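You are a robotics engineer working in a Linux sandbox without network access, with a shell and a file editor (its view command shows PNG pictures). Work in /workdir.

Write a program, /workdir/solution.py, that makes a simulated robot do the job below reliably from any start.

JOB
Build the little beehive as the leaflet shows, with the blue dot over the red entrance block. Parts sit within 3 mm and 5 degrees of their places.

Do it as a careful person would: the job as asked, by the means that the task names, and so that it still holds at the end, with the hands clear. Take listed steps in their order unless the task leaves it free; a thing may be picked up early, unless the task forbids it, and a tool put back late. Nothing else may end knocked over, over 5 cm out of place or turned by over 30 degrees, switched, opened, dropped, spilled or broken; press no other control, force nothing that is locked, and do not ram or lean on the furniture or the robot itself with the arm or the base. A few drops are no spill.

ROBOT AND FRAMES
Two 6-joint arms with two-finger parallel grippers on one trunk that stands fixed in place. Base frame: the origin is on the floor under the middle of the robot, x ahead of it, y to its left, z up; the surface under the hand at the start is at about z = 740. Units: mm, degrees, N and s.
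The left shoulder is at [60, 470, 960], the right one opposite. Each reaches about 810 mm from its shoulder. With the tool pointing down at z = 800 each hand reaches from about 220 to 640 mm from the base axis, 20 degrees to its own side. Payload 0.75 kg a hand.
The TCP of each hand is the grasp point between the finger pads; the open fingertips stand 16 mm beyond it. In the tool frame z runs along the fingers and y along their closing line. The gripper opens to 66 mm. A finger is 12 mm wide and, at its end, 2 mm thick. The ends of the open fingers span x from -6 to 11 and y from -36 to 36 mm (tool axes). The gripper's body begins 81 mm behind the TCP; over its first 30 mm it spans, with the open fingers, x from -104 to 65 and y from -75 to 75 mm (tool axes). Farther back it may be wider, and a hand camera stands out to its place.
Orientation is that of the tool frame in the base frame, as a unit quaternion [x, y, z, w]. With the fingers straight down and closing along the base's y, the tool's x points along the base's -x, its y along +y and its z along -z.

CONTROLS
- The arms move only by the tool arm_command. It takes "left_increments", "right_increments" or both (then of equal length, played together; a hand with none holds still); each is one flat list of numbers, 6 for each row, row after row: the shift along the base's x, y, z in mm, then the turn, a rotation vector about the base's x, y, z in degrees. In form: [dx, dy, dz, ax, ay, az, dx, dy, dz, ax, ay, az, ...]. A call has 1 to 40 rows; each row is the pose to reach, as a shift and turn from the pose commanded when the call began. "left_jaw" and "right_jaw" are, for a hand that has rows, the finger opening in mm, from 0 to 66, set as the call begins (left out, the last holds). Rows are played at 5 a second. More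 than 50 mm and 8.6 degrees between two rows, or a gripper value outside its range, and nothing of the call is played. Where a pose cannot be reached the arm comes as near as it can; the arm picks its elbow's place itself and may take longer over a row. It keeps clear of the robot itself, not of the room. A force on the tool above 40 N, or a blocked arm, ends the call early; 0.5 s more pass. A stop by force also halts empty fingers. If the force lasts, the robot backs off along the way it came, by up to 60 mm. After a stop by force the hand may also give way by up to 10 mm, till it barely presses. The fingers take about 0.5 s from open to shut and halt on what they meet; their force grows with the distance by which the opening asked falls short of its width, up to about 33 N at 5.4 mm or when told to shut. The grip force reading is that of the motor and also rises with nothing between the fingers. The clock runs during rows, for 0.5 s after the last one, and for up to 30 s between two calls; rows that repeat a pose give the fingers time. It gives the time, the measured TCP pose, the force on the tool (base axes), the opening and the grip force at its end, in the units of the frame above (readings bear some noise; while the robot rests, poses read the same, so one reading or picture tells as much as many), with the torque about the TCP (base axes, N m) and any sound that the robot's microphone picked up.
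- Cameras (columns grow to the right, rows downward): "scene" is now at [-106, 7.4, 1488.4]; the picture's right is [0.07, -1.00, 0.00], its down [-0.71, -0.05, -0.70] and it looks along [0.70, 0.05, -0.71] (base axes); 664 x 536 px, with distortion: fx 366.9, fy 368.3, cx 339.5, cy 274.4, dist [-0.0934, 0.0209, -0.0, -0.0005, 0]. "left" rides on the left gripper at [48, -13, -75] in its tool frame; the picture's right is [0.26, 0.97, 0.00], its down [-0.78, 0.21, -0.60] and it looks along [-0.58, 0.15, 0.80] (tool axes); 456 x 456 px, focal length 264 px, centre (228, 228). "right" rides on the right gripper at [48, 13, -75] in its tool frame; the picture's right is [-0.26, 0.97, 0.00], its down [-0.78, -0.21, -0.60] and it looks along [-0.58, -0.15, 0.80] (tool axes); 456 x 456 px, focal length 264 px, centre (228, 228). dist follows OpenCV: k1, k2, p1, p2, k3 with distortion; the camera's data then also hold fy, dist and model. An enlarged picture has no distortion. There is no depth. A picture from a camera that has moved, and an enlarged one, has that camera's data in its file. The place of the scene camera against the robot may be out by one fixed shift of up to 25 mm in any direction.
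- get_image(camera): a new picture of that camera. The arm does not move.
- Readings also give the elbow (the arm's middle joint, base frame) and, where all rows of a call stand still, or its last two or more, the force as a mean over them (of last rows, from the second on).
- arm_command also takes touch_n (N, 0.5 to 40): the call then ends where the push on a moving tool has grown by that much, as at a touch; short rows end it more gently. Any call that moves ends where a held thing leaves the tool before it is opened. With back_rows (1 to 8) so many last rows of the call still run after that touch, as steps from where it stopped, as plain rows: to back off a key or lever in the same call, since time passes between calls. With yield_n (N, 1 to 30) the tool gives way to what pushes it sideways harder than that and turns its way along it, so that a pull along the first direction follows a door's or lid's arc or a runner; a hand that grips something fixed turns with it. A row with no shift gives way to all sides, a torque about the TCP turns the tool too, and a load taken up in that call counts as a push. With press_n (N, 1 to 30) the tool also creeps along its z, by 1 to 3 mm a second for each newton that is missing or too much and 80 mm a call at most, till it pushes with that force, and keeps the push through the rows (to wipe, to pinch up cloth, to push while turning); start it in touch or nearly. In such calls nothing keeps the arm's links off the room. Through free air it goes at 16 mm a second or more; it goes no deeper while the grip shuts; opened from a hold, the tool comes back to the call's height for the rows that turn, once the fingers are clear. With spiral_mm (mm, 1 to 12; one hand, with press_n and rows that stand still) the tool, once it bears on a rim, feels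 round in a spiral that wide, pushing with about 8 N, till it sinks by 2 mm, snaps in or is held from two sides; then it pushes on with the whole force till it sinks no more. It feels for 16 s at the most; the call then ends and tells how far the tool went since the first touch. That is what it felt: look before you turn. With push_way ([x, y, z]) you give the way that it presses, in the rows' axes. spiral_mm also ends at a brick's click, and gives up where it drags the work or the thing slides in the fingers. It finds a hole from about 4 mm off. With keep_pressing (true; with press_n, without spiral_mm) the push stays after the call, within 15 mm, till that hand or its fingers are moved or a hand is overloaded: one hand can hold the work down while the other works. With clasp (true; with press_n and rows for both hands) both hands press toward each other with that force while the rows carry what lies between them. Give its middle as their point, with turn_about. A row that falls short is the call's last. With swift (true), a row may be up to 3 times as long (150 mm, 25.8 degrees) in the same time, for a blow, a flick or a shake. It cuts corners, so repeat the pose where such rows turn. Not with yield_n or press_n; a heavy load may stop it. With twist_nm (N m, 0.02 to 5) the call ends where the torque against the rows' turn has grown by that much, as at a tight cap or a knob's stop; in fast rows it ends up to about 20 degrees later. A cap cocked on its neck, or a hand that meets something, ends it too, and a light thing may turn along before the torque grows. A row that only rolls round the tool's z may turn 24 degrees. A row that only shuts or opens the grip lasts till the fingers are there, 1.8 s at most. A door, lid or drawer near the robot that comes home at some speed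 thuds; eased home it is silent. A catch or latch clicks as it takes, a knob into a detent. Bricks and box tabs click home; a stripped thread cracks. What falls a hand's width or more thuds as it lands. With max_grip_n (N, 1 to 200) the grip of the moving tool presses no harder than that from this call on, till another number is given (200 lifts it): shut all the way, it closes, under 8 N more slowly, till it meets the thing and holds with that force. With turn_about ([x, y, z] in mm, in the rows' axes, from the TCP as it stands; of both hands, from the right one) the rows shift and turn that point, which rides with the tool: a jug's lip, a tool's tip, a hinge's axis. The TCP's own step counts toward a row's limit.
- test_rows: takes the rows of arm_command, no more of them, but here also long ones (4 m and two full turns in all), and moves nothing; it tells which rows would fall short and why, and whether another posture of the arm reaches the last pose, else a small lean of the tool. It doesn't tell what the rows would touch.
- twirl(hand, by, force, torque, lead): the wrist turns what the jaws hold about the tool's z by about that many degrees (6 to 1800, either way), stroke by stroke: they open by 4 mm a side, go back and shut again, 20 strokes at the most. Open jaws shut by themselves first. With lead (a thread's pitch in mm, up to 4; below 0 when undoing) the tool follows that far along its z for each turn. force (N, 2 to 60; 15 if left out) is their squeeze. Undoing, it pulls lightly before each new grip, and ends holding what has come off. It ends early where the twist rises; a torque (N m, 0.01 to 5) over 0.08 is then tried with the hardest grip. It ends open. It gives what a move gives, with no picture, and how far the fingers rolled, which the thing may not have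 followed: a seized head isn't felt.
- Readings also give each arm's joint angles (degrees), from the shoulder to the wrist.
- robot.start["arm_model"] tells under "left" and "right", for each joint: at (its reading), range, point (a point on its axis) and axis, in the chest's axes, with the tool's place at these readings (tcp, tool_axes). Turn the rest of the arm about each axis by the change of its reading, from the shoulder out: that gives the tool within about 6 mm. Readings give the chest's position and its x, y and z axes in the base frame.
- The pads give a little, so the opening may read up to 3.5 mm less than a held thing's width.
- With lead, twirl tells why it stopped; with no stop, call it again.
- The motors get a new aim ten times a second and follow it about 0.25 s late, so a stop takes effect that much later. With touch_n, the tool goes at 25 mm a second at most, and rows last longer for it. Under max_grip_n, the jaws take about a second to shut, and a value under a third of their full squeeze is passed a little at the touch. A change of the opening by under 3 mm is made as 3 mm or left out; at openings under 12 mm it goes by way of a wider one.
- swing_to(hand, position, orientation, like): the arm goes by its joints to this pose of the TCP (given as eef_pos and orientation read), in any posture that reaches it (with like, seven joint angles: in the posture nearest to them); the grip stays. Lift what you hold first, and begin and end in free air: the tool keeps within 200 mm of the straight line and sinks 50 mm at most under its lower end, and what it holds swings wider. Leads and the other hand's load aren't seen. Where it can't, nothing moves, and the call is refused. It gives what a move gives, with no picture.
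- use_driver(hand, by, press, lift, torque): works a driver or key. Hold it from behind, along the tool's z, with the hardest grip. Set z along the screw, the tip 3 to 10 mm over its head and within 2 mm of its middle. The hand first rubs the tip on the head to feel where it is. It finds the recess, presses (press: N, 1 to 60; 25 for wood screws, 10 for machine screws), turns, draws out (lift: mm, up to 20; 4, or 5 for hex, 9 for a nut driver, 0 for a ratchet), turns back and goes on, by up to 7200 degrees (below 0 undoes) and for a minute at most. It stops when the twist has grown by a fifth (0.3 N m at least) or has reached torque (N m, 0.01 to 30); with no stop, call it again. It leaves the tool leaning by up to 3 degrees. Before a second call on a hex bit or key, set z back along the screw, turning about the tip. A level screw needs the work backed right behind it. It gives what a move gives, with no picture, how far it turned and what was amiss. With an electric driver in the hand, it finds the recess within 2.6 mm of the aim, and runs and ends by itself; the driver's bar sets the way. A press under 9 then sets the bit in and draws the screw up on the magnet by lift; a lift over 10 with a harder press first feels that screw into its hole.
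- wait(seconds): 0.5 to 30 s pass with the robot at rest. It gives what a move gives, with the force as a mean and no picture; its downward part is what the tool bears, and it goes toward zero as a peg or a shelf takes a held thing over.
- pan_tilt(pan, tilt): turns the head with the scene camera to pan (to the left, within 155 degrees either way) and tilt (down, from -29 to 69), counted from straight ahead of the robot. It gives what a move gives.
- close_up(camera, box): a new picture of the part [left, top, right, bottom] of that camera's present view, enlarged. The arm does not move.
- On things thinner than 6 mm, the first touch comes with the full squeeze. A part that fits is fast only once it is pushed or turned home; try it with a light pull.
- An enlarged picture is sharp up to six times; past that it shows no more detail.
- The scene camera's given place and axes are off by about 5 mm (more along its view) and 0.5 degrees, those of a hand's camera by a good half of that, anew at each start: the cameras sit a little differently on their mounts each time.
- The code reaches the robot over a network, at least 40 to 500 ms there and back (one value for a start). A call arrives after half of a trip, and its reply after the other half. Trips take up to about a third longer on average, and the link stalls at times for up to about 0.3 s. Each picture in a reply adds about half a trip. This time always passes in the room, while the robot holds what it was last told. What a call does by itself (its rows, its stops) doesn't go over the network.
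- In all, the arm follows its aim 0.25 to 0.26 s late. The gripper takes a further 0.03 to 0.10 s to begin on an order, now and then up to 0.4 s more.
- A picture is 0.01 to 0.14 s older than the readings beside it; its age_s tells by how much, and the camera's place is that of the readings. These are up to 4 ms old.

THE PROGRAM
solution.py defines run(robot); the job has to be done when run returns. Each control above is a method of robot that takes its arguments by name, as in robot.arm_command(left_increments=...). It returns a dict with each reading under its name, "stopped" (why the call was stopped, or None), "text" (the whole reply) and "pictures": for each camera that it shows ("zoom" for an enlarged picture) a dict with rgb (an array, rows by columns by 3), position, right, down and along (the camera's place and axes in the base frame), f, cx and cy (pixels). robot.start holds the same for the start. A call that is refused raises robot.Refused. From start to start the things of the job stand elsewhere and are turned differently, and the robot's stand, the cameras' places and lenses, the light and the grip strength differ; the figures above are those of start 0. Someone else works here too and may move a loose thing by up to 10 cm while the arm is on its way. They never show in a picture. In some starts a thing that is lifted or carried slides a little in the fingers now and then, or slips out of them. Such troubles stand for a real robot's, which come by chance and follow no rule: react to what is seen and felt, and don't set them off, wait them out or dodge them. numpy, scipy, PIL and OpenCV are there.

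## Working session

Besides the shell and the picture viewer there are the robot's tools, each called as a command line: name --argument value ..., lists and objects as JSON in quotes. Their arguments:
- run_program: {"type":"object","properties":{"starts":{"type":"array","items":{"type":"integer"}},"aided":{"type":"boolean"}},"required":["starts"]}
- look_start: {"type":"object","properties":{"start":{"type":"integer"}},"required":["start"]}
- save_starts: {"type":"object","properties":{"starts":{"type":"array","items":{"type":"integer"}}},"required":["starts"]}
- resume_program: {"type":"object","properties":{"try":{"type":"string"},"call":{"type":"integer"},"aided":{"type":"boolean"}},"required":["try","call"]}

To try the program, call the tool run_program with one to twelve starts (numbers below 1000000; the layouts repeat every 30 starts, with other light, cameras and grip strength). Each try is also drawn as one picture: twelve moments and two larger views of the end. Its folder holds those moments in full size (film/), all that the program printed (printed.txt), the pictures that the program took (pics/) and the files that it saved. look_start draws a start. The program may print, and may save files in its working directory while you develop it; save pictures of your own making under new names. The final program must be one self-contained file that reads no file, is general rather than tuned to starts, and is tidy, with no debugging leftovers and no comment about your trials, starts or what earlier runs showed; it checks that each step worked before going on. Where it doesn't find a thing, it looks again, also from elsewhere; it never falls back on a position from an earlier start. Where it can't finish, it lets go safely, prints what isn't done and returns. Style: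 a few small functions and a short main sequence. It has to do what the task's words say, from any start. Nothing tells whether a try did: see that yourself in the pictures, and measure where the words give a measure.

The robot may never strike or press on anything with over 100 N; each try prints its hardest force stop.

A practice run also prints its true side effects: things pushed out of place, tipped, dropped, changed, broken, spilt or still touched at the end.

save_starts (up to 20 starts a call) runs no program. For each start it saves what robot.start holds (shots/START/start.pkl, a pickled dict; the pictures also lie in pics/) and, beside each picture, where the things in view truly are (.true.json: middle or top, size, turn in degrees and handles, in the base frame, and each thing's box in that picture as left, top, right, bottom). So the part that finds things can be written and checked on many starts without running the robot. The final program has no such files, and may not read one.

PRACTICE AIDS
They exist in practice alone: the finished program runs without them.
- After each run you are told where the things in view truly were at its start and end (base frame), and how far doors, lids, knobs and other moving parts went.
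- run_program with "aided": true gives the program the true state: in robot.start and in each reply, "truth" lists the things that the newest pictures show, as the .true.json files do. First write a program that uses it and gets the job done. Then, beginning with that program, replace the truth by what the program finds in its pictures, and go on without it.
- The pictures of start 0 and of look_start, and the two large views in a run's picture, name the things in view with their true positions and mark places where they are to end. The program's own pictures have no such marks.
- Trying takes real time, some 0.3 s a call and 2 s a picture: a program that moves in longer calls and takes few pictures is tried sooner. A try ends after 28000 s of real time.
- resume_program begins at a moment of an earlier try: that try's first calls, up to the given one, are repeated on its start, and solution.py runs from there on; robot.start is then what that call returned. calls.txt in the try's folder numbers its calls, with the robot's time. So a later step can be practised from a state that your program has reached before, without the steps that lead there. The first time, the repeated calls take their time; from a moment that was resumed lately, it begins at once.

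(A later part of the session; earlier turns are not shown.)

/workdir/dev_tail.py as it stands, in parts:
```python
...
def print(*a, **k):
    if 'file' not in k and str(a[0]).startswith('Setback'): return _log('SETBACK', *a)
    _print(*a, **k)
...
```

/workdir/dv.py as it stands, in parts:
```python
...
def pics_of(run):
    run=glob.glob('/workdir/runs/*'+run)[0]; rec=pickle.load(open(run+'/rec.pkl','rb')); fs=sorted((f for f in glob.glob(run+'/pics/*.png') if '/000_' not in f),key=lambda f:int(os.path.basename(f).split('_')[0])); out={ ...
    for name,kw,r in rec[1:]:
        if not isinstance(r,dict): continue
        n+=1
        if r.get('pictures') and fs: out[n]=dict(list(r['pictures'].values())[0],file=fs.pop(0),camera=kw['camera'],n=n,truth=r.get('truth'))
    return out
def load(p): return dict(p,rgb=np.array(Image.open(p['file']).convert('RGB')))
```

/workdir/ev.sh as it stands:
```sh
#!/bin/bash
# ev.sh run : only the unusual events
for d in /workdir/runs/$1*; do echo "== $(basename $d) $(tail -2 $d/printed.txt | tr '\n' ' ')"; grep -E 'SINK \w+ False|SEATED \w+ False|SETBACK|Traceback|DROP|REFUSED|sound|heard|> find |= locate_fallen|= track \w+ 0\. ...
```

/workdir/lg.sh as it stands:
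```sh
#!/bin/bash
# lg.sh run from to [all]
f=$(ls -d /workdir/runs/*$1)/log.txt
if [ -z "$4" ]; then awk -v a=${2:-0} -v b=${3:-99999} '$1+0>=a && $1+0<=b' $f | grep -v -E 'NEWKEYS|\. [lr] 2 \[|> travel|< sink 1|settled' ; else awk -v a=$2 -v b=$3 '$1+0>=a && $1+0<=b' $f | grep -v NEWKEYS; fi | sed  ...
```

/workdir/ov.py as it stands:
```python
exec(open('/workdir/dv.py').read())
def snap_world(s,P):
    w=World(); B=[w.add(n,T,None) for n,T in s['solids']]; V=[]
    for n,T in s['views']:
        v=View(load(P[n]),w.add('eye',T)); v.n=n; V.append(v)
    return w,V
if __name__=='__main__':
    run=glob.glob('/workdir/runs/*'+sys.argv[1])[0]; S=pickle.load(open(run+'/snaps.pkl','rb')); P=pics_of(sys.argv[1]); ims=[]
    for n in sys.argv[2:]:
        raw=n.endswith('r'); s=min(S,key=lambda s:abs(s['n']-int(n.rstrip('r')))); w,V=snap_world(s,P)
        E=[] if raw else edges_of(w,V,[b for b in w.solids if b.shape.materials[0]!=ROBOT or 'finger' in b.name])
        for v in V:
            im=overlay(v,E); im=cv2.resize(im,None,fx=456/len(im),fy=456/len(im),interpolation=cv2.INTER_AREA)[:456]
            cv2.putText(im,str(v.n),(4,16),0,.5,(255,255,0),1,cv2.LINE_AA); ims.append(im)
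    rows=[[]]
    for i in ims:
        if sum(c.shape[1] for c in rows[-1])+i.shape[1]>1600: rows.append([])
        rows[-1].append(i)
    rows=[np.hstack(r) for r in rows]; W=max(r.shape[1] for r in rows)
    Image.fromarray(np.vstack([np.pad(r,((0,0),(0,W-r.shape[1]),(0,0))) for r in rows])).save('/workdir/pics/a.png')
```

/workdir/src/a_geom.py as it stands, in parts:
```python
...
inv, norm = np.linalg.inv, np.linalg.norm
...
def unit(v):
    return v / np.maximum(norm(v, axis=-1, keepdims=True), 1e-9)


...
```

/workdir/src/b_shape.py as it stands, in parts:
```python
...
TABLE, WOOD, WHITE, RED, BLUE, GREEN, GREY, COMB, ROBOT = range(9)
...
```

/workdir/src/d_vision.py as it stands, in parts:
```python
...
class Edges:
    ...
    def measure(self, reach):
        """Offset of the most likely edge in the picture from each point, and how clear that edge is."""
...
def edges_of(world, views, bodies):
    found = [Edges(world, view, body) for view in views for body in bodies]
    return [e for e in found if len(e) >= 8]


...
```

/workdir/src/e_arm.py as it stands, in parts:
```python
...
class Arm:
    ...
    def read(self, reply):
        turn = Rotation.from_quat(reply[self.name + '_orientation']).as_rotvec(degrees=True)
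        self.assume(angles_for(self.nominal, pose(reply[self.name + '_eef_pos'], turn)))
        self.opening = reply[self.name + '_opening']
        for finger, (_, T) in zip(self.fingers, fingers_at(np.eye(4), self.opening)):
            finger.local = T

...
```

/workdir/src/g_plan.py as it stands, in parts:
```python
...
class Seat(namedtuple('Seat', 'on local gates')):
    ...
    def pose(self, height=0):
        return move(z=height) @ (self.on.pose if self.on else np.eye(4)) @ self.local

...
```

run_program --starts '[57,58,59,64,69,73,79,80,81,83,84,85]' --aided true

```text
start 57: the program ran to its end; ended at 1428 s after 556 calls; force stops 0; side effects: none; picture: runs/015_start57/film.png
truly, at the start (base frame, mm): hive floor middle [472.0, 146.0, 766.0], turned 177.0 degrees; entrance block middle [271.0, 202.0, 748.0], turned 180.0 degrees; hive box middle [627.0, 482.0, 795.0], turned 169.0 degrees; queen screen middle [456.0, -187.0, 813.0], turned -105.0 degrees; bee feeder middle [426.0, -287.0, 797.0], turned 79.0 degrees; comb frame middle [509.0, 10.0, 803.0], turned -105.0 degrees; comb frame middle [499.0, -29.0, 803.0], turned -105.0 degrees; comb frame middle [488.0, -68.0, 803.0], turned -105.0 degrees; comb frame middle [478.0, -106.0, 803.0], turned -105.0 degrees; comb frame middle [468.0, -145.0, 803.0], turned -105.0 degrees; cover board middle [288.0, -83.0, 754.0], turned -98.0 degrees; hive roof middle [352.0, 486.0, 778.0], turned -88.0 degrees; comb rack middle [483.0, -87.0, 755.0], turned -105.0 degrees
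truly, at the end (base frame, mm): hive floor middle [472.0, 146.0, 766.0], turned 177.0 degrees; entrance block middle [475.0, 192.0, 772.0], turned -3.0 degrees; hive box middle [472.0, 135.0, 835.0], turned 177.0 degrees; comb frame middle [468.0, 135.0, 837.0], turned -3.0 degrees; cover board middle [472.0, 135.0, 899.0], turned -3.0 degrees; hive roof middle [472.0, 135.0, 913.0], turned -3.0 degrees
The hive is built.
calls 556 time 1427.8 cpu 367

start 58: the program ran to its end; ended at 1691 s after 596 calls; force stops 0; side effects: none; picture: runs/015_start58/film.png
truly, at the start (base frame, mm): hive floor middle [454.0, 82.0, 766.0], turned -99.0 degrees; entrance block middle [291.0, 161.0, 748.0], turned -87.0 degrees; hive box middle [570.0, 361.0, 795.0], turned -88.0 degrees; queen screen middle [478.0, -290.0, 813.0], turned -96.0 degrees; bee feeder middle [526.0, -367.0, 797.0], turned 83.0 degrees; comb frame middle [500.0, -88.0, 803.0], turned -96.0 degrees; comb frame middle [496.0, -128.0, 803.0], turned -96.0 degrees; comb frame middle [492.0, -167.0, 803.0], turned -96.0 degrees; comb frame middle [487.0, -207.0, 803.0], turned -96.0 degrees; comb frame middle [483.0, -247.0, 803.0], turned -96.0 degrees; cover board middle [293.0, -174.0, 754.0], turned -97.0 degrees; hive roof middle [389.0, 366.0, 778.0], turned -94.0 degrees; comb rack middle [490.0, -187.0, 755.0], turned -96.0 degrees; beehive leaflet middle [749.0, 35.0, 873.0], turned -93.0 degrees
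truly, at the end (base frame, mm): hive floor middle [454.0, 81.0, 766.0], turned -99.0 degrees; entrance block middle [409.0, 89.0, 772.0], turned 81.0 degrees; hive box middle [465.0, 79.0, 835.0], turned -99.0 degrees; comb frame middle [461.0, 48.0, 837.0], turned 81.0 degrees; comb frame middle [478.0, 158.0, 837.0], turned 81.0 degrees; comb frame middle [474.0, 130.0, 837.0], turned 81.0 degrees; cover board middle [465.0, 79.0, 899.0], turned 81.0 degrees; hive roof middle [466.0, 79.0, 913.0], turned 81.0 degrees
The hive is built.
calls 596 time 1690.4 cpu 377

start 59: the program ran to its end; ended at 1571 s after 590 calls; force stops 0; side effects: none; picture: runs/015_start59/film.png
truly, at the start (base frame, mm): hive floor middle [403.0, 159.0, 766.0], turned -87.0 degrees; entrance block middle [524.0, 250.0, 748.0], turned -61.0 degrees; hive box middle [492.0, 430.0, 795.0], turned -90.0 degrees; queen screen middle [512.0, -256.0, 813.0], turned -87.0 degrees; bee feeder middle [273.0, 130.0, 797.0], turned -8.0 degrees; comb frame middle [503.0, -53.0, 803.0], turned -87.0 degrees; comb frame middle [505.0, -93.0, 803.0], turned -87.0 degrees; comb frame middle [507.0, -133.0, 803.0], turned -87.0 degrees; comb frame middle [509.0, -173.0, 803.0], turned -87.0 degrees; comb frame middle [511.0, -213.0, 803.0], turned -87.0 degrees; cover board middle [349.0, -117.0, 754.0], turned -80.0 degrees; hive roof middle [292.0, 461.0, 778.0], turned -83.0 degrees; comb rack middle [508.0, -153.0, 755.0], turned -87.0 degrees
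truly, at the end (base frame, mm): hive floor middle [404.0, 158.0, 766.0], turned -87.0 degrees; entrance block middle [357.0, 156.0, 772.0], turned -87.0 degrees; hive box middle [415.0, 159.0, 835.0], turned -87.0 degrees; bee feeder middle [419.0, 83.0, 821.0], turned 93.0 degrees; cover board middle [415.0, 158.0, 899.0], turned -87.0 degrees; hive roof middle [414.0, 159.0, 913.0], turned 93.0 degrees
The hive is built.
calls 590 time 1570.6 cpu 382

start 64: the program ran to its end; ended at 1881 s after 899 calls; force stops 0; side effects: none; picture: runs/015_start64/film.png
truly, at the start (base frame, mm): hive floor middle [438.0, 223.0, 766.0], turned -23.0 degrees; entrance block middle [259.0, 215.0, 748.0], turned -76.0 degrees; hive box middle [498.0, 492.0, 795.0], turned -86.0 degrees; queen screen middle [517.0, -166.0, 813.0], turned -81.0 degrees; bee feeder middle [337.0, -220.0, 797.0], turned 77.0 degrees; comb frame middle [487.0, 36.0, 803.0], turned -81.0 degrees; comb frame middle [493.0, -4.0, 803.0], turned -81.0 degrees; comb frame middle [499.0, -44.0, 803.0], turned -81.0 degrees; comb frame middle [505.0, -83.0, 803.0], turned -81.0 degrees; comb frame middle [511.0, -123.0, 803.0], turned -81.0 degrees; cover board middle [307.0, -31.0, 754.0], turned -89.0 degrees; hive roof middle [295.0, 514.0, 778.0], turned -87.0 degrees; comb rack middle [502.0, -63.0, 755.0], turned -81.0 degrees
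truly, at the end (base frame, mm): hive floor middle [476.0, 211.0, 766.0], turned -25.0 degrees; entrance block middle [456.0, 168.0, 772.0], turned 155.0 degrees; hive box middle [481.0, 220.0, 835.0], turned -25.0 degrees; comb frame middle [409.0, 253.0, 837.0], turned 155.0 degrees; comb frame middle [511.0, 206.0, 837.0], turned 155.0 degrees; cover board middle [481.0, 220.0, 899.0], turned -25.0 degrees; hive roof middle [482.0, 220.0, 913.0], turned -25.0 degrees
The hive is built.
calls 899 time 1881.3 cpu 433

start 69: the program ran to its end; ended at 1868 s after 565 calls; force stops 0; side effects: hive cover is still touched; picture: runs/015_start69/film.png
truly, at the start (base frame, mm): hive floor middle [452.0, 141.0, 766.0], turned -179.0 degrees; entrance block middle [253.0, 49.0, 748.0], turned 67.0 degrees; hive box middle [578.0, 440.0, 795.0], turned 167.0 degrees; queen screen middle [437.0, -233.0, 813.0], turned -85.0 degrees; bee feeder middle [279.0, -370.0, 797.0], turned 91.0 degrees; comb frame middle [418.0, -30.0, 803.0], turned -85.0 degrees; comb frame middle [422.0, -70.0, 803.0], turned -85.0 degrees; comb frame middle [425.0, -110.0, 803.0], turned -85.0 degrees; comb frame middle [429.0, -150.0, 803.0], turned -85.0 degrees; comb frame middle [433.0, -190.0, 803.0], turned -85.0 degrees; cover board middle [257.0, -120.0, 754.0], turned -92.0 degrees; hive roof middle [327.0, 411.0, 778.0], turned -101.0 degrees; comb rack middle [427.0, -130.0, 755.0], turned -85.0 degrees
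truly, at the end (base frame, mm): hive floor middle [452.0, 141.0, 766.0], turned -179.0 degrees; entrance block middle [452.0, 188.0, 772.0], turned -178.0 degrees; hive box middle [453.0, 131.0, 835.0], turned -179.0 degrees; queen screen middle [403.0, 131.0, 825.0], turned 1.0 degrees; bee feeder middle [378.0, 130.0, 821.0], turned 1.0 degrees; comb frame middle [534.0, 133.0, 837.0], turned -179.0 degrees; comb frame middle [421.0, 131.0, 837.0], turned 1.0 degrees; comb frame middle [505.0, 133.0, 837.0], turned 1.0 degrees; comb frame middle [449.0, 131.0, 837.0], turned 1.0 degrees; comb frame middle [477.0, 132.0, 837.0], turned 1.0 degrees; cover board middle [255.0, -122.0, 779.0], turned -94.0 degrees; hive roof middle [327.0, 411.0, 778.0], turned -101.0 degrees; comb rack middle [427.0, -131.0, 755.0], turned -85.0 degrees
Not in place: board, roof.
calls 565 time 1867.5 cpu 583

start 73: the program ran to its end; ended at 1708 s after 526 calls; force stops 0; side effects: hive cover is still touched; picture: runs/015_start73/film.png
truly, at the start (base frame, mm): hive floor middle [462.0, 234.0, 766.0], turned -100.0 degrees; entrance block middle [299.0, 305.0, 748.0], turned 93.0 degrees; hive box middle [552.0, 524.0, 795.0], turned -96.0 degrees; queen screen middle [441.0, -133.0, 813.0], turned -99.0 degrees; bee feeder middle [535.0, -239.0, 797.0], turned -124.0 degrees; comb frame middle [473.0, 68.0, 803.0], turned -99.0 degrees; comb frame middle [466.0, 29.0, 803.0], turned -99.0 degrees; comb frame middle [460.0, -11.0, 803.0], turned -99.0 degrees; comb frame middle [454.0, -50.0, 803.0], turned -99.0 degrees; comb frame middle [448.0, -90.0, 803.0], turned -99.0 degrees; cover board middle [272.0, -19.0, 754.0], turned -104.0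 degrees; hive roof middle [376.0, 581.0, 778.0], turned 84.0 degrees; comb rack middle [457.0, -30.0, 755.0], turned -99.0 degrees; beehive leaflet middle [728.0, 155.0, 873.0], turned -83.0 degrees
truly, at the end (base frame, mm): hive floor middle [463.0, 233.0, 766.0], turned -100.0 degrees; entrance block middle [417.0, 240.0, 772.0], turned -100.0 degrees; hive box middle [474.0, 231.0, 835.0], turned -100.0 degrees; queen screen middle [465.0, 182.0, 825.0], turned 80.0 degrees; bee feeder middle [460.0, 158.0, 821.0], turned 80.0 degrees; comb frame middle [488.0, 309.0, 837.0], turned -100.0 degrees; comb frame middle [469.0, 200.0, 837.0], turned -100.0 degrees; comb frame middle [483.0, 282.0, 837.0], turned -100.0 degrees; comb frame middle [472.0, 228.0, 837.0], turned -100.0 degrees; comb frame middle [478.0, 254.0, 837.0], turned 80.0 degrees; cover board middle [271.0, -19.0, 777.0], turned -104.0 degrees; hive roof middle [376.0, 581.0, 778.0], turned 84.0 degrees; comb rack middle [457.0, -30.0, 755.0], turned -99.0 degrees
Not in place: board, roof.
calls 526 time 1707.7 cpu 537

start 79: the program ran to its end; ended at 1633 s after 592 calls; force stops 0; side effects: none; picture: runs/015_start79/film.png
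truly, at the start (base frame, mm): hive floor middle [408.0, 107.0, 766.0], turned -93.0 degrees; entrance block middle [225.0, 133.0, 748.0], turned -107.0 degrees; hive box middle [478.0, 371.0, 795.0], turned -94.0 degrees; queen screen middle [473.0, -297.0, 813.0], turned -78.0 degrees; bee feeder middle [359.0, -424.0, 797.0], turned 104.0 degrees; comb frame middle [431.0, -97.0, 803.0], turned -78.0 degrees; comb frame middle [439.0, -136.0, 803.0], turned -78.0 degrees; comb frame middle [448.0, -176.0, 803.0], turned -78.0 degrees; comb frame middle [456.0, -215.0, 803.0], turned -78.0 degrees; comb frame middle [464.0, -254.0, 803.0], turned -78.0 degrees; cover board middle [270.0, -153.0, 754.0], turned -87.0 degrees; hive roof middle [289.0, 379.0, 778.0], turned -92.0 degrees; comb rack middle [452.0, -195.0, 755.0], turned -78.0 degrees; beehive leaflet middle [707.0, 158.0, 873.0], turned -88.0 degrees
truly, at the end (base frame, mm): hive floor middle [408.0, 106.0, 766.0], turned -93.0 degrees; entrance block middle [362.0, 108.0, 772.0], turned -93.0 degrees; hive box middle [419.0, 106.0, 835.0], turned -93.0 degrees; comb frame middle [424.0, 185.0, 837.0], turned 87.0 degrees; comb frame middle [418.0, 74.0, 837.0], turned 87.0 degrees; cover board middle [419.0, 105.0, 899.0], turned -93.0 degrees; hive roof middle [420.0, 106.0, 913.0], turned 87.0 degrees
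The hive is built.
calls 592 time 1632.5 cpu 456

start 80: the program ran to its end; ended at 1516 s after 591 calls; force stops 0; side effects: none; picture: runs/015_start80/film.png
truly, at the start (base frame, mm): hive floor middle [423.0, 206.0, 766.0], turned -91.0 degrees; entrance block middle [273.0, 204.0, 748.0], turned 56.0 degrees; hive box middle [549.0, 538.0, 795.0], turned -92.0 degrees; queen screen middle [454.0, -159.0, 813.0], turned -115.0 degrees; bee feeder middle [427.0, -264.0, 797.0], turned 100.0 degrees; comb frame middle [540.0, 26.0, 803.0], turned -115.0 degrees; comb frame middle [523.0, -11.0, 803.0], turned -115.0 degrees; comb frame middle [506.0, -47.0, 803.0], turned -115.0 degrees; comb frame middle [489.0, -83.0, 803.0], turned -115.0 degrees; comb frame middle [472.0, -119.0, 803.0], turned -115.0 degrees; cover board middle [302.0, -38.0, 754.0], turned -97.0 degrees; hive roof middle [351.0, 506.0, 778.0], turned -84.0 degrees; comb rack middle [498.0, -65.0, 755.0], turned -115.0 degrees; beehive leaflet middle [751.0, 295.0, 873.0], turned -84.0 degrees
truly, at the end (base frame, mm): hive floor middle [427.0, 200.0, 766.0], turned -90.0 degrees; entrance block middle [379.0, 201.0, 772.0], turned -90.0 degrees; hive box middle [438.0, 201.0, 835.0], turned -90.0 degrees; comb frame middle [439.0, 280.0, 837.0], turned -90.0 degrees; cover board middle [437.0, 201.0, 899.0], turned -90.0 degrees; hive roof middle [438.0, 200.0, 913.0], turned -90.0 degrees
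The hive is built.
calls 591 time 1515.7 cpu 423

start 81: the program ran to its end; ended at 1501 s after 600 calls; force stops 0; side effects: none; picture: runs/015_start81/film.png
truly, at the start (base frame, mm): hive floor middle [411.0, 130.0, 766.0], turned -96.0 degrees; entrance block middle [497.0, 276.0, 748.0], turned -178.0 degrees; hive box middle [560.0, 413.0, 795.0], turned -102.0 degrees; queen screen middle [464.0, -244.0, 813.0], turned -101.0 degrees; bee feeder middle [335.0, -318.0, 797.0], turned -14.0 degrees; comb frame middle [501.0, -44.0, 803.0], turned -101.0 degrees; comb frame middle [493.0, -83.0, 803.0], turned -101.0 degrees; comb frame middle [486.0, -122.0, 803.0], turned -101.0 degrees; comb frame middle [479.0, -162.0, 803.0], turned -101.0 degrees; comb frame middle [472.0, -201.0, 803.0], turned -101.0 degrees; cover board middle [304.0, -104.0, 754.0], turned 86.0 degrees; hive roof middle [367.0, 422.0, 778.0], turned -100.0 degrees; comb rack middle [483.0, -142.0, 755.0], turned -101.0 degrees; beehive leaflet middle [768.0, 57.0, 873.0], turned -93.0 degrees
truly, at the end (base frame, mm): hive floor middle [410.0, 128.0, 766.0], turned -96.0 degrees; entrance block middle [364.0, 134.0, 772.0], turned -96.0 degrees; hive box middle [421.0, 126.0, 835.0], turned -96.0 degrees; comb frame middle [419.0, 95.0, 837.0], turned -97.0 degrees; comb frame middle [431.0, 205.0, 837.0], turned 84.0 degrees; comb frame middle [427.0, 178.0, 837.0], turned 84.0 degrees; cover board middle [422.0, 126.0, 899.0], turned 84.0 degrees; hive roof middle [421.0, 126.0, 913.0], turned -96.0 degrees
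The hive is built.
calls 600 time 1500.9 cpu 449

start 83: the program ran to its end; ended at 1401 s after 553 calls; force stops 0; side effects: none; picture: runs/015_start83/film.png
truly, at the start (base frame, mm): hive floor middle [460.0, 98.0, 766.0], turned -4.0 degrees; entrance block middle [297.0, 153.0, 748.0], turned 81.0 degrees; hive box middle [500.0, 373.0, 795.0], turned -89.0 degrees; queen screen middle [511.0, -271.0, 813.0], turned -94.0 degrees; bee feeder middle [340.0, -323.0, 797.0], turned -75.0 degrees; comb frame middle [524.0, -68.0, 803.0], turned -94.0 degrees; comb frame middle [521.0, -108.0, 803.0], turned -94.0 degrees; comb frame middle [519.0, -147.0, 803.0], turned -94.0 degrees; comb frame middle [516.0, -187.0, 803.0], turned -94.0 degrees; comb frame middle [514.0, -227.0, 803.0], turned -94.0 degrees; cover board middle [333.0, -139.0, 754.0], turned -91.0 degrees; hive roof middle [313.0, 408.0, 778.0], turned -92.0 degrees; comb rack middle [518.0, -167.0, 755.0], turned -94.0 degrees; beehive leaflet middle [757.0, 85.0, 873.0], turned -95.0 degrees
truly, at the end (base frame, mm): hive floor middle [460.0, 98.0, 766.0], turned -4.0 degrees; entrance block middle [457.0, 51.0, 772.0], turned -4.0 degrees; hive box middle [461.0, 108.0, 835.0], turned -4.0 degrees; comb frame middle [494.0, 106.0, 837.0], turned -4.0 degrees; comb frame middle [409.0, 112.0, 837.0], turned -3.0 degrees; cover board middle [462.0, 109.0, 899.0], turned -4.0 degrees; hive roof middle [463.0, 108.0, 913.0], turned 176.0 degrees
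The hive is built.
calls 553 time 1401.2 cpu 423

start 84: the program ran to its end; ended at 1551 s after 621 calls; force stops 0; side effects: none; picture: runs/015_start84/film.png
truly, at the start (base frame, mm): hive floor middle [495.0, 108.0, 766.0], turned -176.0 degrees; entrance block middle [308.0, 61.0, 748.0], turned 155.0 degrees; hive box middle [582.0, 392.0, 795.0], turned -95.0 degrees; queen screen middle [549.0, -285.0, 813.0], turned -86.0 degrees; bee feeder middle [503.0, -371.0, 797.0], turned 2.0 degrees; comb frame middle [534.0, -81.0, 803.0], turned -86.0 degrees; comb frame middle [537.0, -121.0, 803.0], turned -86.0 degrees; comb frame middle [540.0, -161.0, 803.0], turned -86.0 degrees; comb frame middle [543.0, -201.0, 803.0], turned -86.0 degrees; comb frame middle [546.0, -241.0, 803.0], turned -86.0 degrees; cover board middle [344.0, -190.0, 754.0], turned -94.0 degrees; hive roof middle [371.0, 376.0, 778.0], turned -97.0 degrees; comb rack middle [541.0, -181.0, 755.0], turned -86.0 degrees
truly, at the end (base frame, mm): hive floor middle [495.0, 108.0, 766.0], turned -176.0 degrees; entrance block middle [493.0, 154.0, 772.0], turned 4.0 degrees; hive box middle [496.0, 98.0, 835.0], turned -176.0 degrees; comb frame middle [548.0, 101.0, 837.0], turned 4.0 degrees; cover board middle [497.0, 97.0, 899.0], turned -176.0 degrees; hive roof middle [496.0, 97.0, 913.0], turned -176.0 degrees
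The hive is built.
calls 621 time 1550.8 cpu 444

start 85: the program ran to its end; ended at 1392 s after 593 calls; force stops 0; side effects: none; picture: runs/015_start85/film.png
truly, at the start (base frame, mm): hive floor middle [506.0, 74.0, 766.0], turned -97.0 degrees; entrance block middle [363.0, 96.0, 748.0], turned -96.0 degrees; hive box middle [675.0, 398.0, 795.0], turned -98.0 degrees; queen screen middle [519.0, -294.0, 813.0], turned -97.0 degrees; bee feeder middle [347.0, -363.0, 797.0], turned -78.0 degrees; comb frame middle [545.0, -92.0, 803.0], turned -97.0 degrees; comb frame middle [540.0, -132.0, 803.0], turned -97.0 degrees; comb frame middle [535.0, -171.0, 803.0], turned -97.0 degrees; comb frame middle [530.0, -211.0, 803.0], turned -97.0 degrees; comb frame middle [525.0, -251.0, 803.0], turned -97.0 degrees; cover board middle [379.0, -156.0, 754.0], turned -96.0 degrees; hive roof middle [454.0, 353.0, 778.0], turned 80.0 degrees; comb rack middle [532.0, -191.0, 755.0], turned -97.0 degrees
truly, at the end (base frame, mm): hive floor middle [506.0, 73.0, 766.0], turned -97.0 degrees; entrance block middle [460.0, 79.0, 772.0], turned -97.0 degrees; hive box middle [517.0, 72.0, 835.0], turned -97.0 degrees; comb frame middle [526.0, 150.0, 837.0], turned 83.0 degrees; cover board middle [517.0, 73.0, 899.0], turned -97.0 degrees; hive roof middle [516.0, 72.0, 913.0], turned 83.0 degrees
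The hive is built.
calls 593 time 1391.5 cpu 345
```

```bash
cd /workdir; cp -r src old/src15; ./ev.sh 015 150 14 | grep -v NEWKEYS
```

```text
== 015_start57 The hive is built. calls 556 time 1427.8 cpu 367 
== 015_start58 The hive is built. calls 596 time 1690.4 cpu 377 
 193 511 SINK feeder False [0. 0.] from [0.2 -0.2 130.4 -2.9 -4.5 0.1] to [7.2 -3.4 4.6 -0.9 -1.7 -0.2]
 513 1465 SETBACK Setback: the right hand missed the board.
 519 1480 > find board
== 015_start59 The hive is built. calls 590 time 1570.6 cpu 382 
 33 136 > find block
 161 399 SINK screen False [0. 0.] from [-0. -0. 113.1 -0. 0. 0.1] to [-8.4 -5.2 79.9 -1.8 1.3 -1.3]
 522 1367 SETBACK Setback: the left arm finds no free way.
== 015_start64 The hive is built. calls 899 time 1881.3 cpu 433 
 50 176 = track floor 0.37 [0.58, 0.56, 0.29] [456.6 233.6 740.1] [0. 0.1 -23.7] d [-0.4 4. 0. 0. -0. -0.1] TRUE d=[26.5 -13.9 -5.9] yaw -24.0 tilt 0 
 59 188 SINK block False [0. 0.] from [-0.6 0.7 20.4 -0.1 0.2 0.1] to [-0.5 1.7 17.1 0.4 0.4 -0.]
 66 195 SINK block False [0. 0.] from [0.5 0.3 22.5 0. 0.1 -0.1] to [-1.4 0.6 17.3 0.1 0.5 -0.]
 70 200 SINK block False [0.8 0.8] from [0.9 0.9 22.7 0.1 0. 0.1] to [-0.2 1.3 17. 0.2 0.2 0.1]
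 74 205 SINK block False [-0.8 -0.8] from [-0.9 -0.1 21.3 0.2 0. -0.3] to [-1.5 -0.3 16.5 0.1 0.1 -0.2]
 78 206 = track floor 0.39 [0.63, 0.62, 0.29] [456.1 234. 740.1] [0. 0.1 -23.7] d [-0.5 0. 0. 0. -0. -0.1] TRUE d=[26.1 -14.4 -5.9] yaw -24.0 tilt 0 z
 81 212 SINK block False [0. 0.] from [0.7 -0.1 20.5 0.1 -0.1 -0.1] to [-0.8 0.5 17.4 0.1 0.2 -0.]
 85 218 SINK block False [0.8 -0.8] from [0.3 -0.8 21.7 0. -0. 0.] to [-0.9 -0.8 17.3 0. 0.2 -0.]
 89 223 SINK block False [-0.8 0.8] from [-1.4 0.4 21.2 0. 0.1 0.] to [-2.4 0.7 16.5 0.1 0.5 -0.]
 93 224 = track floor 0.39 [0.64, 0.66, 0.28] [455.9 234. 740.1] [0. 0.1 -23.8] d [-0.1 -0. 0. 0. 0. -0.1] TRUE d=[26.2 -14.4 -5.9] yaw -24.0 tilt 0 z
 96 230 SINK block False [0. 0.] from [-0.1 0.3 20.8 -0.1 -0. 0.] to [1.1 1.1 17. 0.5 0.2 0.]
 102 237 SINK block False [1.6 1.6] from [2.2 1.5 22. -0.2 -0.2 -0.2] to [2.8 1.4 17.1 0. 0.1 0.]
 106 242 SINK block False [-1.6 -1.6] from [-2.1 -1.3 21.8 0. 0. 0.1] to [-2.3 -1.6 15.7 0.1 0.5 0.2]
 110 247 SINK block False [1.6 -1.6] from [1.5 -2.5 20. 0. 0.2 -0.2] to [1.8 -2.2 16.6 -0.1 -0.1 0.4]
== 015_start69 Not in place: board, roof. calls 565 time 1867.5 cpu 583 
 72 236 = track box 0.24 [0.23, 0.25] [570.8 442.5 740.] [-0.1 -0.1 167.6] d [0. -0. 0. -0. -0. -0.] TRUE d=[87.2 -20.5 -0.] yaw 167.0 tilt 0 z [740.0
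 72 236 SETBACK Setback: the box is not where it was.
 81 272 > find box
 517 1435 SETBACK Setback: the left arm finds no free way.
 523 1486 SETBACK Setback: the left arm finds no free way.
 528 1531 SETBACK Setback: the left arm finds no free way.
 533 1577 SETBACK Setback: the left arm finds no free way.
 538 1623 SETBACK Setback: the left arm finds no free way.
 543 1667 SETBACK Setback: the left arm finds no free way.
 548 1710 SETBACK Setback: the left arm finds no free way.
 553 1754 SETBACK Setback: the left arm finds no free way.
 558 1796 SETBACK Setback: the left arm finds no free way.
== 015_start73 Not in place: board, roof. calls 526 time 1707.7 cpu 537 
 153 416 SINK screen False [0. 0.] from [-0.7 -1.1 112.9 -0.2 0.2 -0.3] to [-4.2 -5.9 2.3 -1.6 0.4 -0.5]
 462 1250 SETBACK Setback: the left arm finds no free way.
 469 1298 SETBACK Setback: the left arm finds no free way.
 476 1348 SETBACK Setback: the left arm finds no free way.
 483 1397 SETBACK Setback: the left arm finds no free way.
 490 1445 SETBACK Setback: the left arm finds no free way.
 497 1494 SETBACK Setback: the left arm finds no free way.
 504 1543 SETBACK Setback: the left arm finds no free way.
 511 1591 SETBACK Setback: the left arm finds no free way.
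 518 1637 SETBACK Setback: the left arm finds no free way.
== 015_start79 The hive is built. calls 592 time 1632.5 cpu 456 
 396 1101 SETBACK Setback: the left hand missed the frame.
 472 1322 SETBACK Setback: the left hand missed the frame.
== 015_start80 The hive is built. calls 591 time 1515.7 cpu 423 
 78 225 SETBACK Setback: the left arm: stopped in row 10 (left hand): the held thing left the tool; the commanded pose is now the measured one.
 86 247 > find box
 87 247 = locate_fallen box 0.78 [0.78] [476.7 481.4 761.7] [-19.2 0. -83.9] d [-77.1 -82.6 -28.2 -20. -0.6 8.1] TRUE d=[-17.4 -19.3 -0.7] yaw -84.0 t
 93 285 = locate_fallen box 0.78 [0.79, 0.78, 0.74] [476.5 481.5 761.7] [-19.2 0.1 -83.9] d [-0.1 -0.2 -0. -0. 0. 0.] TRUE d=[-17.3 -19.3 -0.8] yaw -8
 274 747 SINK feeder False [0. 0.] from [0.6 0.7 130.4 -0.1 -0.1 0.1] to [6.8 3.7 12.1 0.4 -1.1 -0.]
 293 774 SEATED feeder False [2.4 -0.5 -0.1 -0.2 -0.3 -0.4] TRUE d=[-16.7 -18.8 0.] yaw 89.0 tilt 0 z [764.0, 878.0]
== 015_start81 The hive is built. calls 600 time 1500.9 cpu 449 
 72 210 = track box 0.34 [0.04, 0.07] [565.4 424. 740.] [-0. 0.1 -102.1] d [0. 0. 0. -0. 0. 0.] TRUE d=[-40.3 -59.9 -0.] yaw -102.0 tilt 0 z [740.0, 8
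 72 210 SETBACK Setback: the box is not where it was.
 80 235 > find box
 96 263 SETBACK Setback: the left arm: stopped in row 7 (left hand): the held thing left the tool; the commanded pose is now the measured one.
 100 270 > find box
 101 270 = locate_fallen box 0.84 [0.81] [517.8 371.8 739.5] [0.1 0.2 -103.8] d [5.5 -8.2 -0.1 0.8 -0. -0.8] TRUE d=[-7.5 -11.7 0.5] yaw -103.0 tilt 0
 107 304 = locate_fallen box 0.80 [0.8, 0.83, 0.73] [517.1 371.4 740.1] [0. 0.1 -103.8] d [0.6 -0.6 0.6 -0.1 -0.1 -0.] TRUE d=[-6.9 -11.4 -0.1] yaw -1
 314 783 SETBACK Setback: the left hand missed the frame.
 520 1312 > find roof
== 015_start83 The hive is built. calls 553 time 1401.2 cpu 423 
 293 725 SETBACK Setback: the right arm: stopped in row 9 (right hand): the held thing left the tool; the commanded pose is now the measured one.
 301 747 > find frame
 302 747 = locate_fallen frame 0.69 [0.66] [491.2 -112.4 747.9] [-0.4 0.1 87.3] d [0.1 -14.6 -5.4 0.1 2. -179.1] TRUE d=[8.2 6.3 4.1] yaw -93.0 tilt 0
 308 776 = locate_fallen frame 0.69 [0.69, 0.77, 0.54] [488.3 -111.2 751.7] [-0. -0. -92.6] d [1. 2.9 3.8 0.2 0.7 -179.9] TRUE d=[10.7 5.2 0.3] yaw -9
== 015_start84 The hive is built. calls 621 time 1550.8 cpu 444 
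 553 1313 SETBACK Setback: the left arm: stopped in row 6 (left hand): the held thing left the tool; the commanded pose is now the measured one.
 559 1326 > find roof
 560 1326 = locate_fallen roof 0.75 [0.75] [382.7 378.8 738.1] [0.2 0.2 -96.9] d [0.5 2.5 -0.8 -0.1 0. -179.8] TRUE d=[-15.5 -2.7 1.9] yaw -97.0 tilt 
 568 1367 = locate_fallen roof 0.14 [0.05, 0.26, 0.03] [528.3 522.5 945.2] [-152.4 -85.6 127.1] d [-160.7 128.2 206.1 56.4 -81.6 55.8] TRUE d=[-127. -
 575 1419 = locate_fallen roof 0.76 [0.74, 0.77, 0.7] [380. 376.8 740.] [-0.3 0. 83.2] d [-206.6 -187.7 86. 86.5 59.9 79.] TRUE d=[-12.7 -0.8 -0.] yaw
== 015_start85 The hive is built. calls 593 time 1391.5 cpu 345 
```

```bash
cd /workdir && grep -n -A60 -m1 'choose_plan board' runs/015_start69/log.txt | sed -E 's/ +/ /g; s/\[ /[/g; s/ \]/]/g' | grep -v -E 'settled|\. [lr] ' | cut -c1-300 | head -36;  grep  'choose_plan P' runs/015_start73/log.txt | tail -1 | sed -E 's/ +/ /g'
```

```text
768: 504 1382 > choose_plan board
769- 504 1382 < choose_plan P(0.9 V(left 0.8 G(24,[0. 0. 19.],tilt 20,side 0)) V(left 0.1 G(24,[0. 0. 19.],tilt 20,side 0)) [446.6 132.7 885.2] [-0. -0. -178.9]) cpu 22.9
770- 504 1382 > pick board V(left 0.8 G(24,[0. 0. 19.],tilt 20,side 0))
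771- 504 1382 > close_on left board G(24,[0. 0. 19.],tilt 20,side 0) 42.00
772- 504 1382 > travel left
775- 508 1419 = track board 0.92 [0.9, 0.91] [251.5 -119.9 740.1] [-0. 0. 88.2] d [-0. 0.1 0. -0. -0. 0.] TRUE d=[5.5 -0.1 -0.1] yaw -92.0 tilt 0 z [740.0, 768.0]
778- 511 1422 = track board 0.92 [0.91, 0.91] [251.6 -119.9 740.1] [-0. 0. 88.2] d [-0. -0. 0. 0. 0. -0.] TRUE d=[5.4 -0.1 -0.1] yaw -92.0 tilt 0 z [740.0, 768.0]
786- 516 1433 > place board V(left 0.1 G(24,[0. 0. 19.],tilt 20,side 0))
787- 516 1433 > viewpoint right
788- 516 1433 > travel right
790- 517 1435 > travel left
791- 517 1435 ! travel Trouble('the left arm finds no free way')
792- 517 1435 ! place Trouble('the left arm finds no free way')
793- 517 1435 SETBACK Setback: the left arm finds no free way.
794- 517 1435 > recover
795- 518 1446 . wait 
796- 519 1448 . wait 
797- 519 1448 > travel right
801- 521 1458 > review
802- 522 1458 > choose_plan board
803- 522 1458 < choose_plan P(0.1 V(left 0.0 G(23.4,[-0.7 0.5 19.5],tilt 20,side 0)) V(left 0.1 G(23.4,[-0.7 0.5 19.5],tilt 20,side 0)) [446.7 132.7 885.2] [-0. -0. -178.9]) cpu 18.4
804- 522 1458 > place board V(left 0.1 G(23.4,[-0.7 0.5 19.5],tilt 20,side 0))
805- 522 1458 > viewpoint right
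806- 522 1458 > travel right
808- 523 1486 > travel left
809- 523 1486 ! travel Trouble('the left arm finds no free way')
810- 523 1486 ! place Trouble('the left arm finds no free way')
811- 523 1486 SETBACK Setback: the left arm finds no free way.
812- 523 1486 > recover
813- 524 1496 . wait 
814- 525 1498 . wait 
815- 525 1498 > travel right
818- 526 1505 > review
819- 527 1505 > choose_plan board
820- 527 1505 < choose_plan P(0.1 V(left 0.0 G(23.6,[-0.7 0.5 19.5],tilt 20,side 0)) V(left 0.1 G(23.6,[-0.7 0.5 19.5],tilt 20,side 0)) [446.7 132.7 885.2] [-0. -0. -178.9]) cpu 17.3
821- 527 1505 > place board V(left 0.1 G(23.6,[-0.7 0.5 19.5],tilt 20,side 0))
 522 1658 < choose_plan P(0.3 V(left 0.0 G(23.5,[-0.1 -0.2 18.3],tilt 10,side 0)) V(left 0.3 G(23.5,[-0.1 -0.2 18.3],tilt 10,side 0)) [272. 16. 740.] [ 0. 0. -118.]) cpu 24.7
```

```bash
cd /workdir && for s in 58 79 81; do grep -B13 '! close_on.*missed' runs/015_start$s/log.txt | sed -E 's/ +/ /g; s/\[ /[/g; s/ \]/]/g' | grep -E 'close_on|jaw.: 0|settled|track (frame|board)' | cut -c1-200; done; grep -h -B14 "jaw': 0.0" runs/015*/log.txt | grep -E "> close_on|jaw': 0.0" | sed -E 's/.*close_on \w+ (\w+) G\(([0-9.]+),.*/\1 \2/; s/.* op ([0-9.]+) .*/\1/' | tr '\n' ' ' | grep -oE '[a-z]+ [0-9.]+ [0-9.]+' | awk '{k=$1" "$2; a[k]=a[k]" "$3} END{for(k in a) print k":"a[k]}' | cut -c1-250
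```

```text
 502 1437 > close_on right board G(24,[0. 0. 19.],tilt 40,side 0) 42.00
 507 1454 = track board 0.41 [0.56, 0.32] [305.2 -171. 739.9] [0. 0. 83.1] d [-0.6 2.2 -0. 0. -0. -0.3] TRUE d=[-23.2 -74. 0.1] yaw -97.0 tilt 0 z [740.0, 768.0]
 508 1458 settled [-1.08, 0.02, 1.86, -0.26, 0.16, 0.51] q [60.5 49.4 76.7 -12.2 91.1 -18.3]
 510 1458 = track board 0.42 [0.56, 0.32] [305.1 -170.8 739.9] [0. 0. 83.] d [0.2 0.1 0. 0. -0. -0.] TRUE d=[-23.1 -74.2 0.1] yaw -97.0 tilt 0 z [740.0, 768.0]
 512 1463 settled [-0.52, 0.22, -0.09, -0.16, 0.25, -0.06] q [60. 49.4 80.4 -12.7 87.4 -18.4]
 513 1465 . r 3 [-1.3 1.5 -3.1 -0.4 0.3 0.2] {'right_jaw': 0.0} at [287.4, -163.6, 762.7] F [-0.3, -1.7, -1.7] op 0.0 25.4 
 513 1465 ! close_on Trouble('the right hand missed the board')
 387 1087 = track frame 0.76 [0.86, 0.73] [394.1 -71.8 888.] [-0.4 -0.6 -0.2] d [-0.1 0. 0.2 -0. -0. 0.1] TRUE d=[-7.6 -16.6 -1.] yaw 0.0 tilt 1 z [887.0, 990.0]
 388 1091 settled [2.13, -0.43, 0.19, -0.04, 0.11, 0.17] q [-51.2 35.4 56.3 -28.2 59.2 -131.1]
 390 1091 = track frame 0.73 [0.79, 0.71] [394.1 -71.8 888.] [-0.4 -0.6 -0.2] d [0. -0. -0. 0. -0. 0.] TRUE d=[-7.6 -16.5 -1.] yaw 0.0 tilt 1 z [887.0, 990.0]
 395 1099 settled [-3.97, 3.42, 2.97, -0.43, -0.47, 0.01] q [-52.3 38. 55.8 -28.1 57.5 -131.3]
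 396 1101 . l 3 [2.8 1.4 -6.7 0.5 0.3 0.4] {'left_jaw': 0.0} at [383.8, -75.3, 984.4] F [0.4, -0.8, 0.4] op 18.6 26.7 
 396 1101 ! close_on Trouble('the left hand missed the frame')
 463 1309 = track frame 0.76 [0.85, 0.73] [390.3 -71.6 886.7] [-0.7 -0.4 -0.] d [-0.3 0. 0.1 -0. 0. 0.1] TRUE d=[-7.9 -16. -0.7] yaw 0.0 tilt 1 z [885.0, 989.0]
 465 1314 settled [0.18, 0.0, 0.27, -0.09, 0.04, 0.06] q [-51.3 34.2 58.9 -28.9 57.8 -130.5]
 467 1314 = track frame 0.72 [0.78, 0.7] [390.2 -71.6 886.8] [-0.7 -0.4 0.] d [-0.1 0. 0.1 0. 0. 0.] TRUE d=[-7.8 -16. -0.8] yaw 0.0 tilt 1 z [885.0, 989.0]
 471 1321 settled [-0.57, 0.19, 0.82, -0.08, -0.14, 0.04] q [-52.3 37.5 56.5 -28.5 56.7 -131.3]
 472 1322 . l 3 [-0.6 0.1 6.3 -0.5 -0.4 -0.2] {'left_jaw': 0.0} at [380.9, -76.4, 985.4] F [-2.3, 2.3, 0.3] op 18.6 26.2 
 472 1322 ! close_on Trouble('the left hand missed the frame')
 306 775 settled [1.29, 0.56, 0.13, 0.05, 0.19, -0.04] q [-60.4 53.1 49.9 40.2 53.2 114.6]
 308 775 = track frame 0.80 [0.8, 0.0] [506.2 -33.3 751.9] [0.5 -0.1 -100.9] d [0.1 0. 0. 0. -0. -0.] TRUE d=[-4.8 -10.8 0.1] yaw -101.0 tilt 0 z [752.0, 854.0]
 313 782 settled [-2.94, 0.11, 1.51, -0.13, -0.34, 0.57] q [-59.4 56.8 46.4 39.3 52.4 116.5]
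 314 783 . l 3 [-0.1 -1.4 1.8 -0.1 0. -0.4] {'left_jaw': 0.0} at [486.4, -52.0, 860.3] F [-8.0, 15.2, 0.3] op 18.8 28.8 
 314 783 ! close_on Trouble('the left hand missed the frame')
frame 8: 6.6 6.6 6.6 6.8 6.8 6.8 6.8 6.8 6.8 6.8 6.8 7.0 7.0 7.0 6.9 6.9 6.9 6.9 6.9 6.9 6.9 6.8 6.8 6.8 6.8 6.8 6.8 6.8 6.9 6.9 6.9 6.9 6.8 6.8 6.8 6.8 6.8 7.0 7.0 7.0 6.6 6.6 7.0 7.0 7.0 7.0 7.0
feeder 4: 3.1 3.1 3.0 3.1 3.3 3.0 3.0 3.0 3.0 3.2 3.1 3.0 3.0 3.1
feeder 36: 35.2 35.0 35.0
board 24: 22.6 0.0 22.6 22.7 22.7 22.6 22.5 22.4 22.6 22.4 22.4 22.6
frame 20: 18.9 18.9 18.9 18.9 18.9 18.9 18.9 19.0 19.0 18.7 18.9 18.9 18.9 18.9 18.9 18.9 19.1
box 7.2: 6.6 6.6 6.6 6.6 6.7 6.6 6.8 6.8 6.8 6.7 6.7 6.8 6.6 6.6
block 15: 13.7 13.8 14.3 14.1 14.1 14.3 13.9 13.8 14.4 14.0 14.2 14.1 14.0 14.0
roof 18: 17.6 17.4 17.6 17.5 17.6 17.5 17.5 17.5 17.5 17.6
screen 5: 3.9 4.0 4.0 4.0 4.0 3.9 3.9 4.2 4.0 4.0 4.0 4.0 4.2 3.8 4.3 4.3
block 15.5: 14.5
```

```bash
cd /workdir && cat > t2.py <<'E'
import re,glob,numpy as np,collections
D=collections.defaultdict(list)
for f in sorted(glob.glob('runs/01[35]_*/log.txt'))+glob.glob('runs/014_start5[04]/log.txt'):
    for l in open(f):
        m=re.match(r'\s*(\d+)\s+\d+\s+= track (\w+) ([\d.]+) (\[.*?\])',l)
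        if m: D[m[2]].append((float(m[3]),f[7:16].replace('_start','/'),m[1],m[4]))
for k,v in D.items():
    v.sort(); a=np.array([x[0] for x in v]); print(k,len(a),np.percentile(a,[1,5,25,50,75]).round(2)); seen=collections.Counter()
    for x in v:
        seen[x[1]]+=1
        if x[0]<.56 and seen[x[1]]<2: print('    ',*x,sum(y[1]==x[1] and y[0]<.56 for y in v))
E
python t2.py; ./lg.sh 015_start79 390 395 all | cut -c1-200
```

```text
block 166 [0.61 0.64 0.67 0.71 0.75]
floor 824 [0.4  0.6  0.66 0.69 0.72]
     0.07 3/37 49 [0.05, 0.05, 0.06] 1
     0.37 5/64 125 [0.49, 0.48, 0.29] 15
     0.49 3/35 86 [0.5, 0.4, 0.5] 1
     0.51 3/38 88 [0.56, 0.54, 0.49] 1
     0.54 4/50 110 [0.47, 0.48, 0.6] 1
     0.54 5/59 101 [0.67, 0.53, 0.53] 1
     0.54 5/79 79 [0.56, 0.59, 0.52] 1
box 141 [0.28 0.74 0.78 0.79 0.81]
     0.08 3/41 74 [0.07, 0.06] 1
     0.24 5/69 72 [0.23, 0.25] 1
     0.34 5/81 72 [0.04, 0.07] 1
rack 297 [0.57 0.61 0.65 0.68 0.71]
     0.52 4/50 270 [0.66, 0.44] 2
     0.55 5/57 117 [0.46, 0.63] 1
screen 183 [0.54 0.59 0.66 0.74 0.8 ]
     0.52 3/38 166 [0.46, 0.58, 0.0] 1
     0.53 5/59 153 [0.5, 0.53, 0.55] 1
     0.54 5/58 142 [0.58, 0.49, 0.58] 1
     0.55 5/73 157 [0.61, 0.42, 0.59] 1
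feeder 187 [0.58 0.63 0.7  0.8  0.84]
     0.55 3/41 239 [0.38, 0.75, 0.58] 1
frame 911 [0.6  0.65 0.7  0.74 0.77]
board 101 [0.42 0.66 0.73 0.79 0.87]
     0.41 5/58 507 [0.56, 0.32] 2
roof 100 [0.55 0.55 0.59 0.62 0.66]
     0.51 5/81 579 [0.5, 0.47, 0.62] 1
     0.55 3/47 550 [0.67, 0.52] 1
     0.55 5/59 573 [0.58, 0.54, 0.55] 1
     0.55 5/85 551 [0.74, 0.49] 3
 390 1091 = track frame 0.73 [0.79, 0.71] [394.1 -71.8 888.] [-0.4 -0.6 -0.2] d [0. -0. -0. 0. -0. 0.] TRUE d=[-7.6 -16.5 -1.] yaw 0.0 tilt 1 z [887.0, 990.0]
 391 1094 . l 6 [0.5 -12.7 -18.1 0.3 -0.2 0.1] at [384.4, -75.1, 987.1] F [-8.7, 12.6, -2.5] op 25.8 0.0 
 392 1096 . l 2 [0.1 -1.1 1.2 0. -0.1 0.] at [386.0, -77.6, 988.8] F [-9.4, 12.8, -3.4] op 25.8 0.1 
 393 1097 . l 2 [-3.1 3.5 4.6 0.1 -0.2 -0.3] at [384.3, -77.1, 986.0] F [9.2, -10.3, 1.3] op 25.8 0.1 
 394 1098 . l 2 [5.3 -0.4 9.4 -1. -0.6 0.7] at [385.4, -76.7, 987.5] F [-0.9, 1.6, -3.9] op 25.8 0.1 
 395 1099 . l 2 [-6.2 -0.5 -6.1 0.5 0.5 -0.9] at [381.4, -76.0, 984.3] F [-0.1, 1.4, -2.9] op 26.2 0.7 
 395 1099 settled [-3.97, 3.42, 2.97, -0.43, -0.47, 0.01] q [-52.3 38. 55.8 -28.1 57.5 -131.3]
```

```bash
cd /workdir && cat > t2.py <<'E'
exec(open('ov.py').read().split("if __name__")[0])
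import re
def dsup(edges):
    borne,total=np.zeros(3),np.full(3,3.)
    for e in edges:
        offset, clear = e.measure(3); ed=e.body.shape.edges[e.edge]
        weight = np.where(e.faint, 0.3, 1)*(np.abs(unit(ed[:,1]-ed[:,0]))<.7).T
        borne += weight @ (clear * np.exp(-0.5 * (offset / np.hypot(0.9, 0.45 * e.scale)) ** 2)); total+=weight.sum(1)
    return borne/total,total
out=[]
for d in sorted(glob.glob('runs/01[35]_*'))[int(sys.argv[1])::2]:
    S={s['n']:s for s in pickle.load(open(d+'/snaps.pkl','rb'))}; P=pics_of(d[5:])
    for l in open(d+'/log.txt'):
        m=re.match(r'\s*(\d+)\s+\d+\s+= track (\w+) ([\d.]+)',l)
        if m and m[2] in ('floor','box','board','roof','feeder','block','rack') and .3<float(m[3])<.62:
            w,V=snap_world(S[int(m[1])],P); b=next(b for b in w.solids if b.name==m[2])
            B=[b] if b.name not in('floor','rack') else [o for o in w.solids if o.shape.materials[0]!=ROBOT and norm((o.middle-b.middle)[:2])<110 and o.pose[2,3]<790]
            s,t=dsup(edges_of(w,V,B)); print(f'{s[:2].min():.2f}',d[7:],m[1],m[2],m[3],s,t.round())
E
python t2.py 0 > o1.txt 2>&1 & python t2.py 1 > o2.txt 2>&1; wait; cat o1.txt o2.txt | sort | head -36; cat o1.txt o2.txt | wc -l
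```

```text
0.01 5_start58 507 board 0.41 [0.01 0.66 0.42] [113. 164. 264.]
0.02 5_start58 510 board 0.42 [0.02 0.68 0.42] [107. 158. 257.]
0.05 5_start81 72 box 0.34 [0.05 0.06 0.07] [312. 625. 538.]
0.06 5_start64 50 floor 0.37 [0.06 0.49 0.43] [200. 430. 485.]
0.08 5_start64 125 floor 0.37 [0.08 0.48 0.43] [362. 606. 681.]
0.08 5_start64 241 floor 0.38 [0.08 0.49 0.45] [352. 605. 671.]
0.21 5_start64 164 floor 0.39 [0.21 0.56 0.48] [425. 745. 828.]
0.22 5_start64 246 floor 0.45 [0.22 0.59 0.53] [315. 718. 772.]
0.23 5_start64 130 floor 0.43 [0.23 0.59 0.53] [340. 726. 787.]
0.25 5_start64 150 floor 0.41 [0.25 0.58 0.51] [400. 751. 814.]
0.25 5_start64 268 floor 0.45 [0.25 0.6  0.54] [330. 729. 778.]
0.25 5_start64 56 floor 0.40 [0.25 0.57 0.52] [258. 570. 629.]
0.25 5_start64 93 floor 0.39 [0.25 0.58 0.52] [258. 549. 611.]
0.26 5_start64 135 floor 0.43 [0.26 0.59 0.52] [367. 751. 797.]
0.26 5_start64 252 floor 0.46 [0.26 0.59 0.54] [324. 710. 786.]
0.26 5_start64 284 floor 0.44 [0.26 0.6  0.54] [349. 732. 780.]
0.28 5_start64 78 floor 0.39 [0.28 0.57 0.52] [288. 553. 644.]
0.29 5_start64 63 floor 0.40 [0.29 0.57 0.52] [282. 561. 645.]
0.47 3_start47 550 roof 0.55 [0.69 0.47 0.56] [181. 341. 480.]
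0.48 3_start36 204 feeder 0.58 [0.56 0.48 0.72] [332. 232. 210.]
0.48 5_start85 565 roof 0.55 [0.71 0.48 0.53] [205. 423. 541.]
0.49 3_start35 86 floor 0.49 [0.49 0.59 0.61] [374. 387. 455.]
0.49 5_start79 79 floor 0.54 [0.49 0.54 0.59] [439. 444. 526.]
0.49 5_start85 551 roof 0.55 [0.66 0.49 0.55] [190. 378. 522.]
0.49 5_start85 554 roof 0.55 [0.67 0.49 0.55] [173. 361. 501.]
0.50 3_start38 88 floor 0.51 [0.52 0.5  0.55] [248. 313. 319.]
0.50 3_start47 553 roof 0.57 [0.7  0.5  0.57] [171. 340. 468.]
0.50 5_start85 569 roof 0.56 [0.66 0.5  0.55] [241. 418. 581.]
0.51 3_start35 91 floor 0.56 [0.51 0.56 0.6 ] [405. 425. 498.]
0.51 3_start37 561 roof 0.56 [0.64 0.51 0.55] [265. 443. 620.]
0.51 3_start38 418 floor 0.59 [0.51 0.62 0.62] [805. 928. 969.]
0.51 3_start38 597 roof 0.56 [0.64 0.51 0.56] [223. 390. 559.]
0.51 3_start42 102 floor 0.57 [0.51 0.57 0.61] [254. 342. 380.]
0.51 5_start57 513 roof 0.57 [0.68 0.51 0.57] [180. 373. 501.]
0.51 5_start85 219 floor 0.58 [0.51 0.62 0.6 ] [1257. 1422. 1622.]
0.52 3_start36 273 feeder 0.58 [0.52 0.55 0.73] [127. 117.  96.]
131
```

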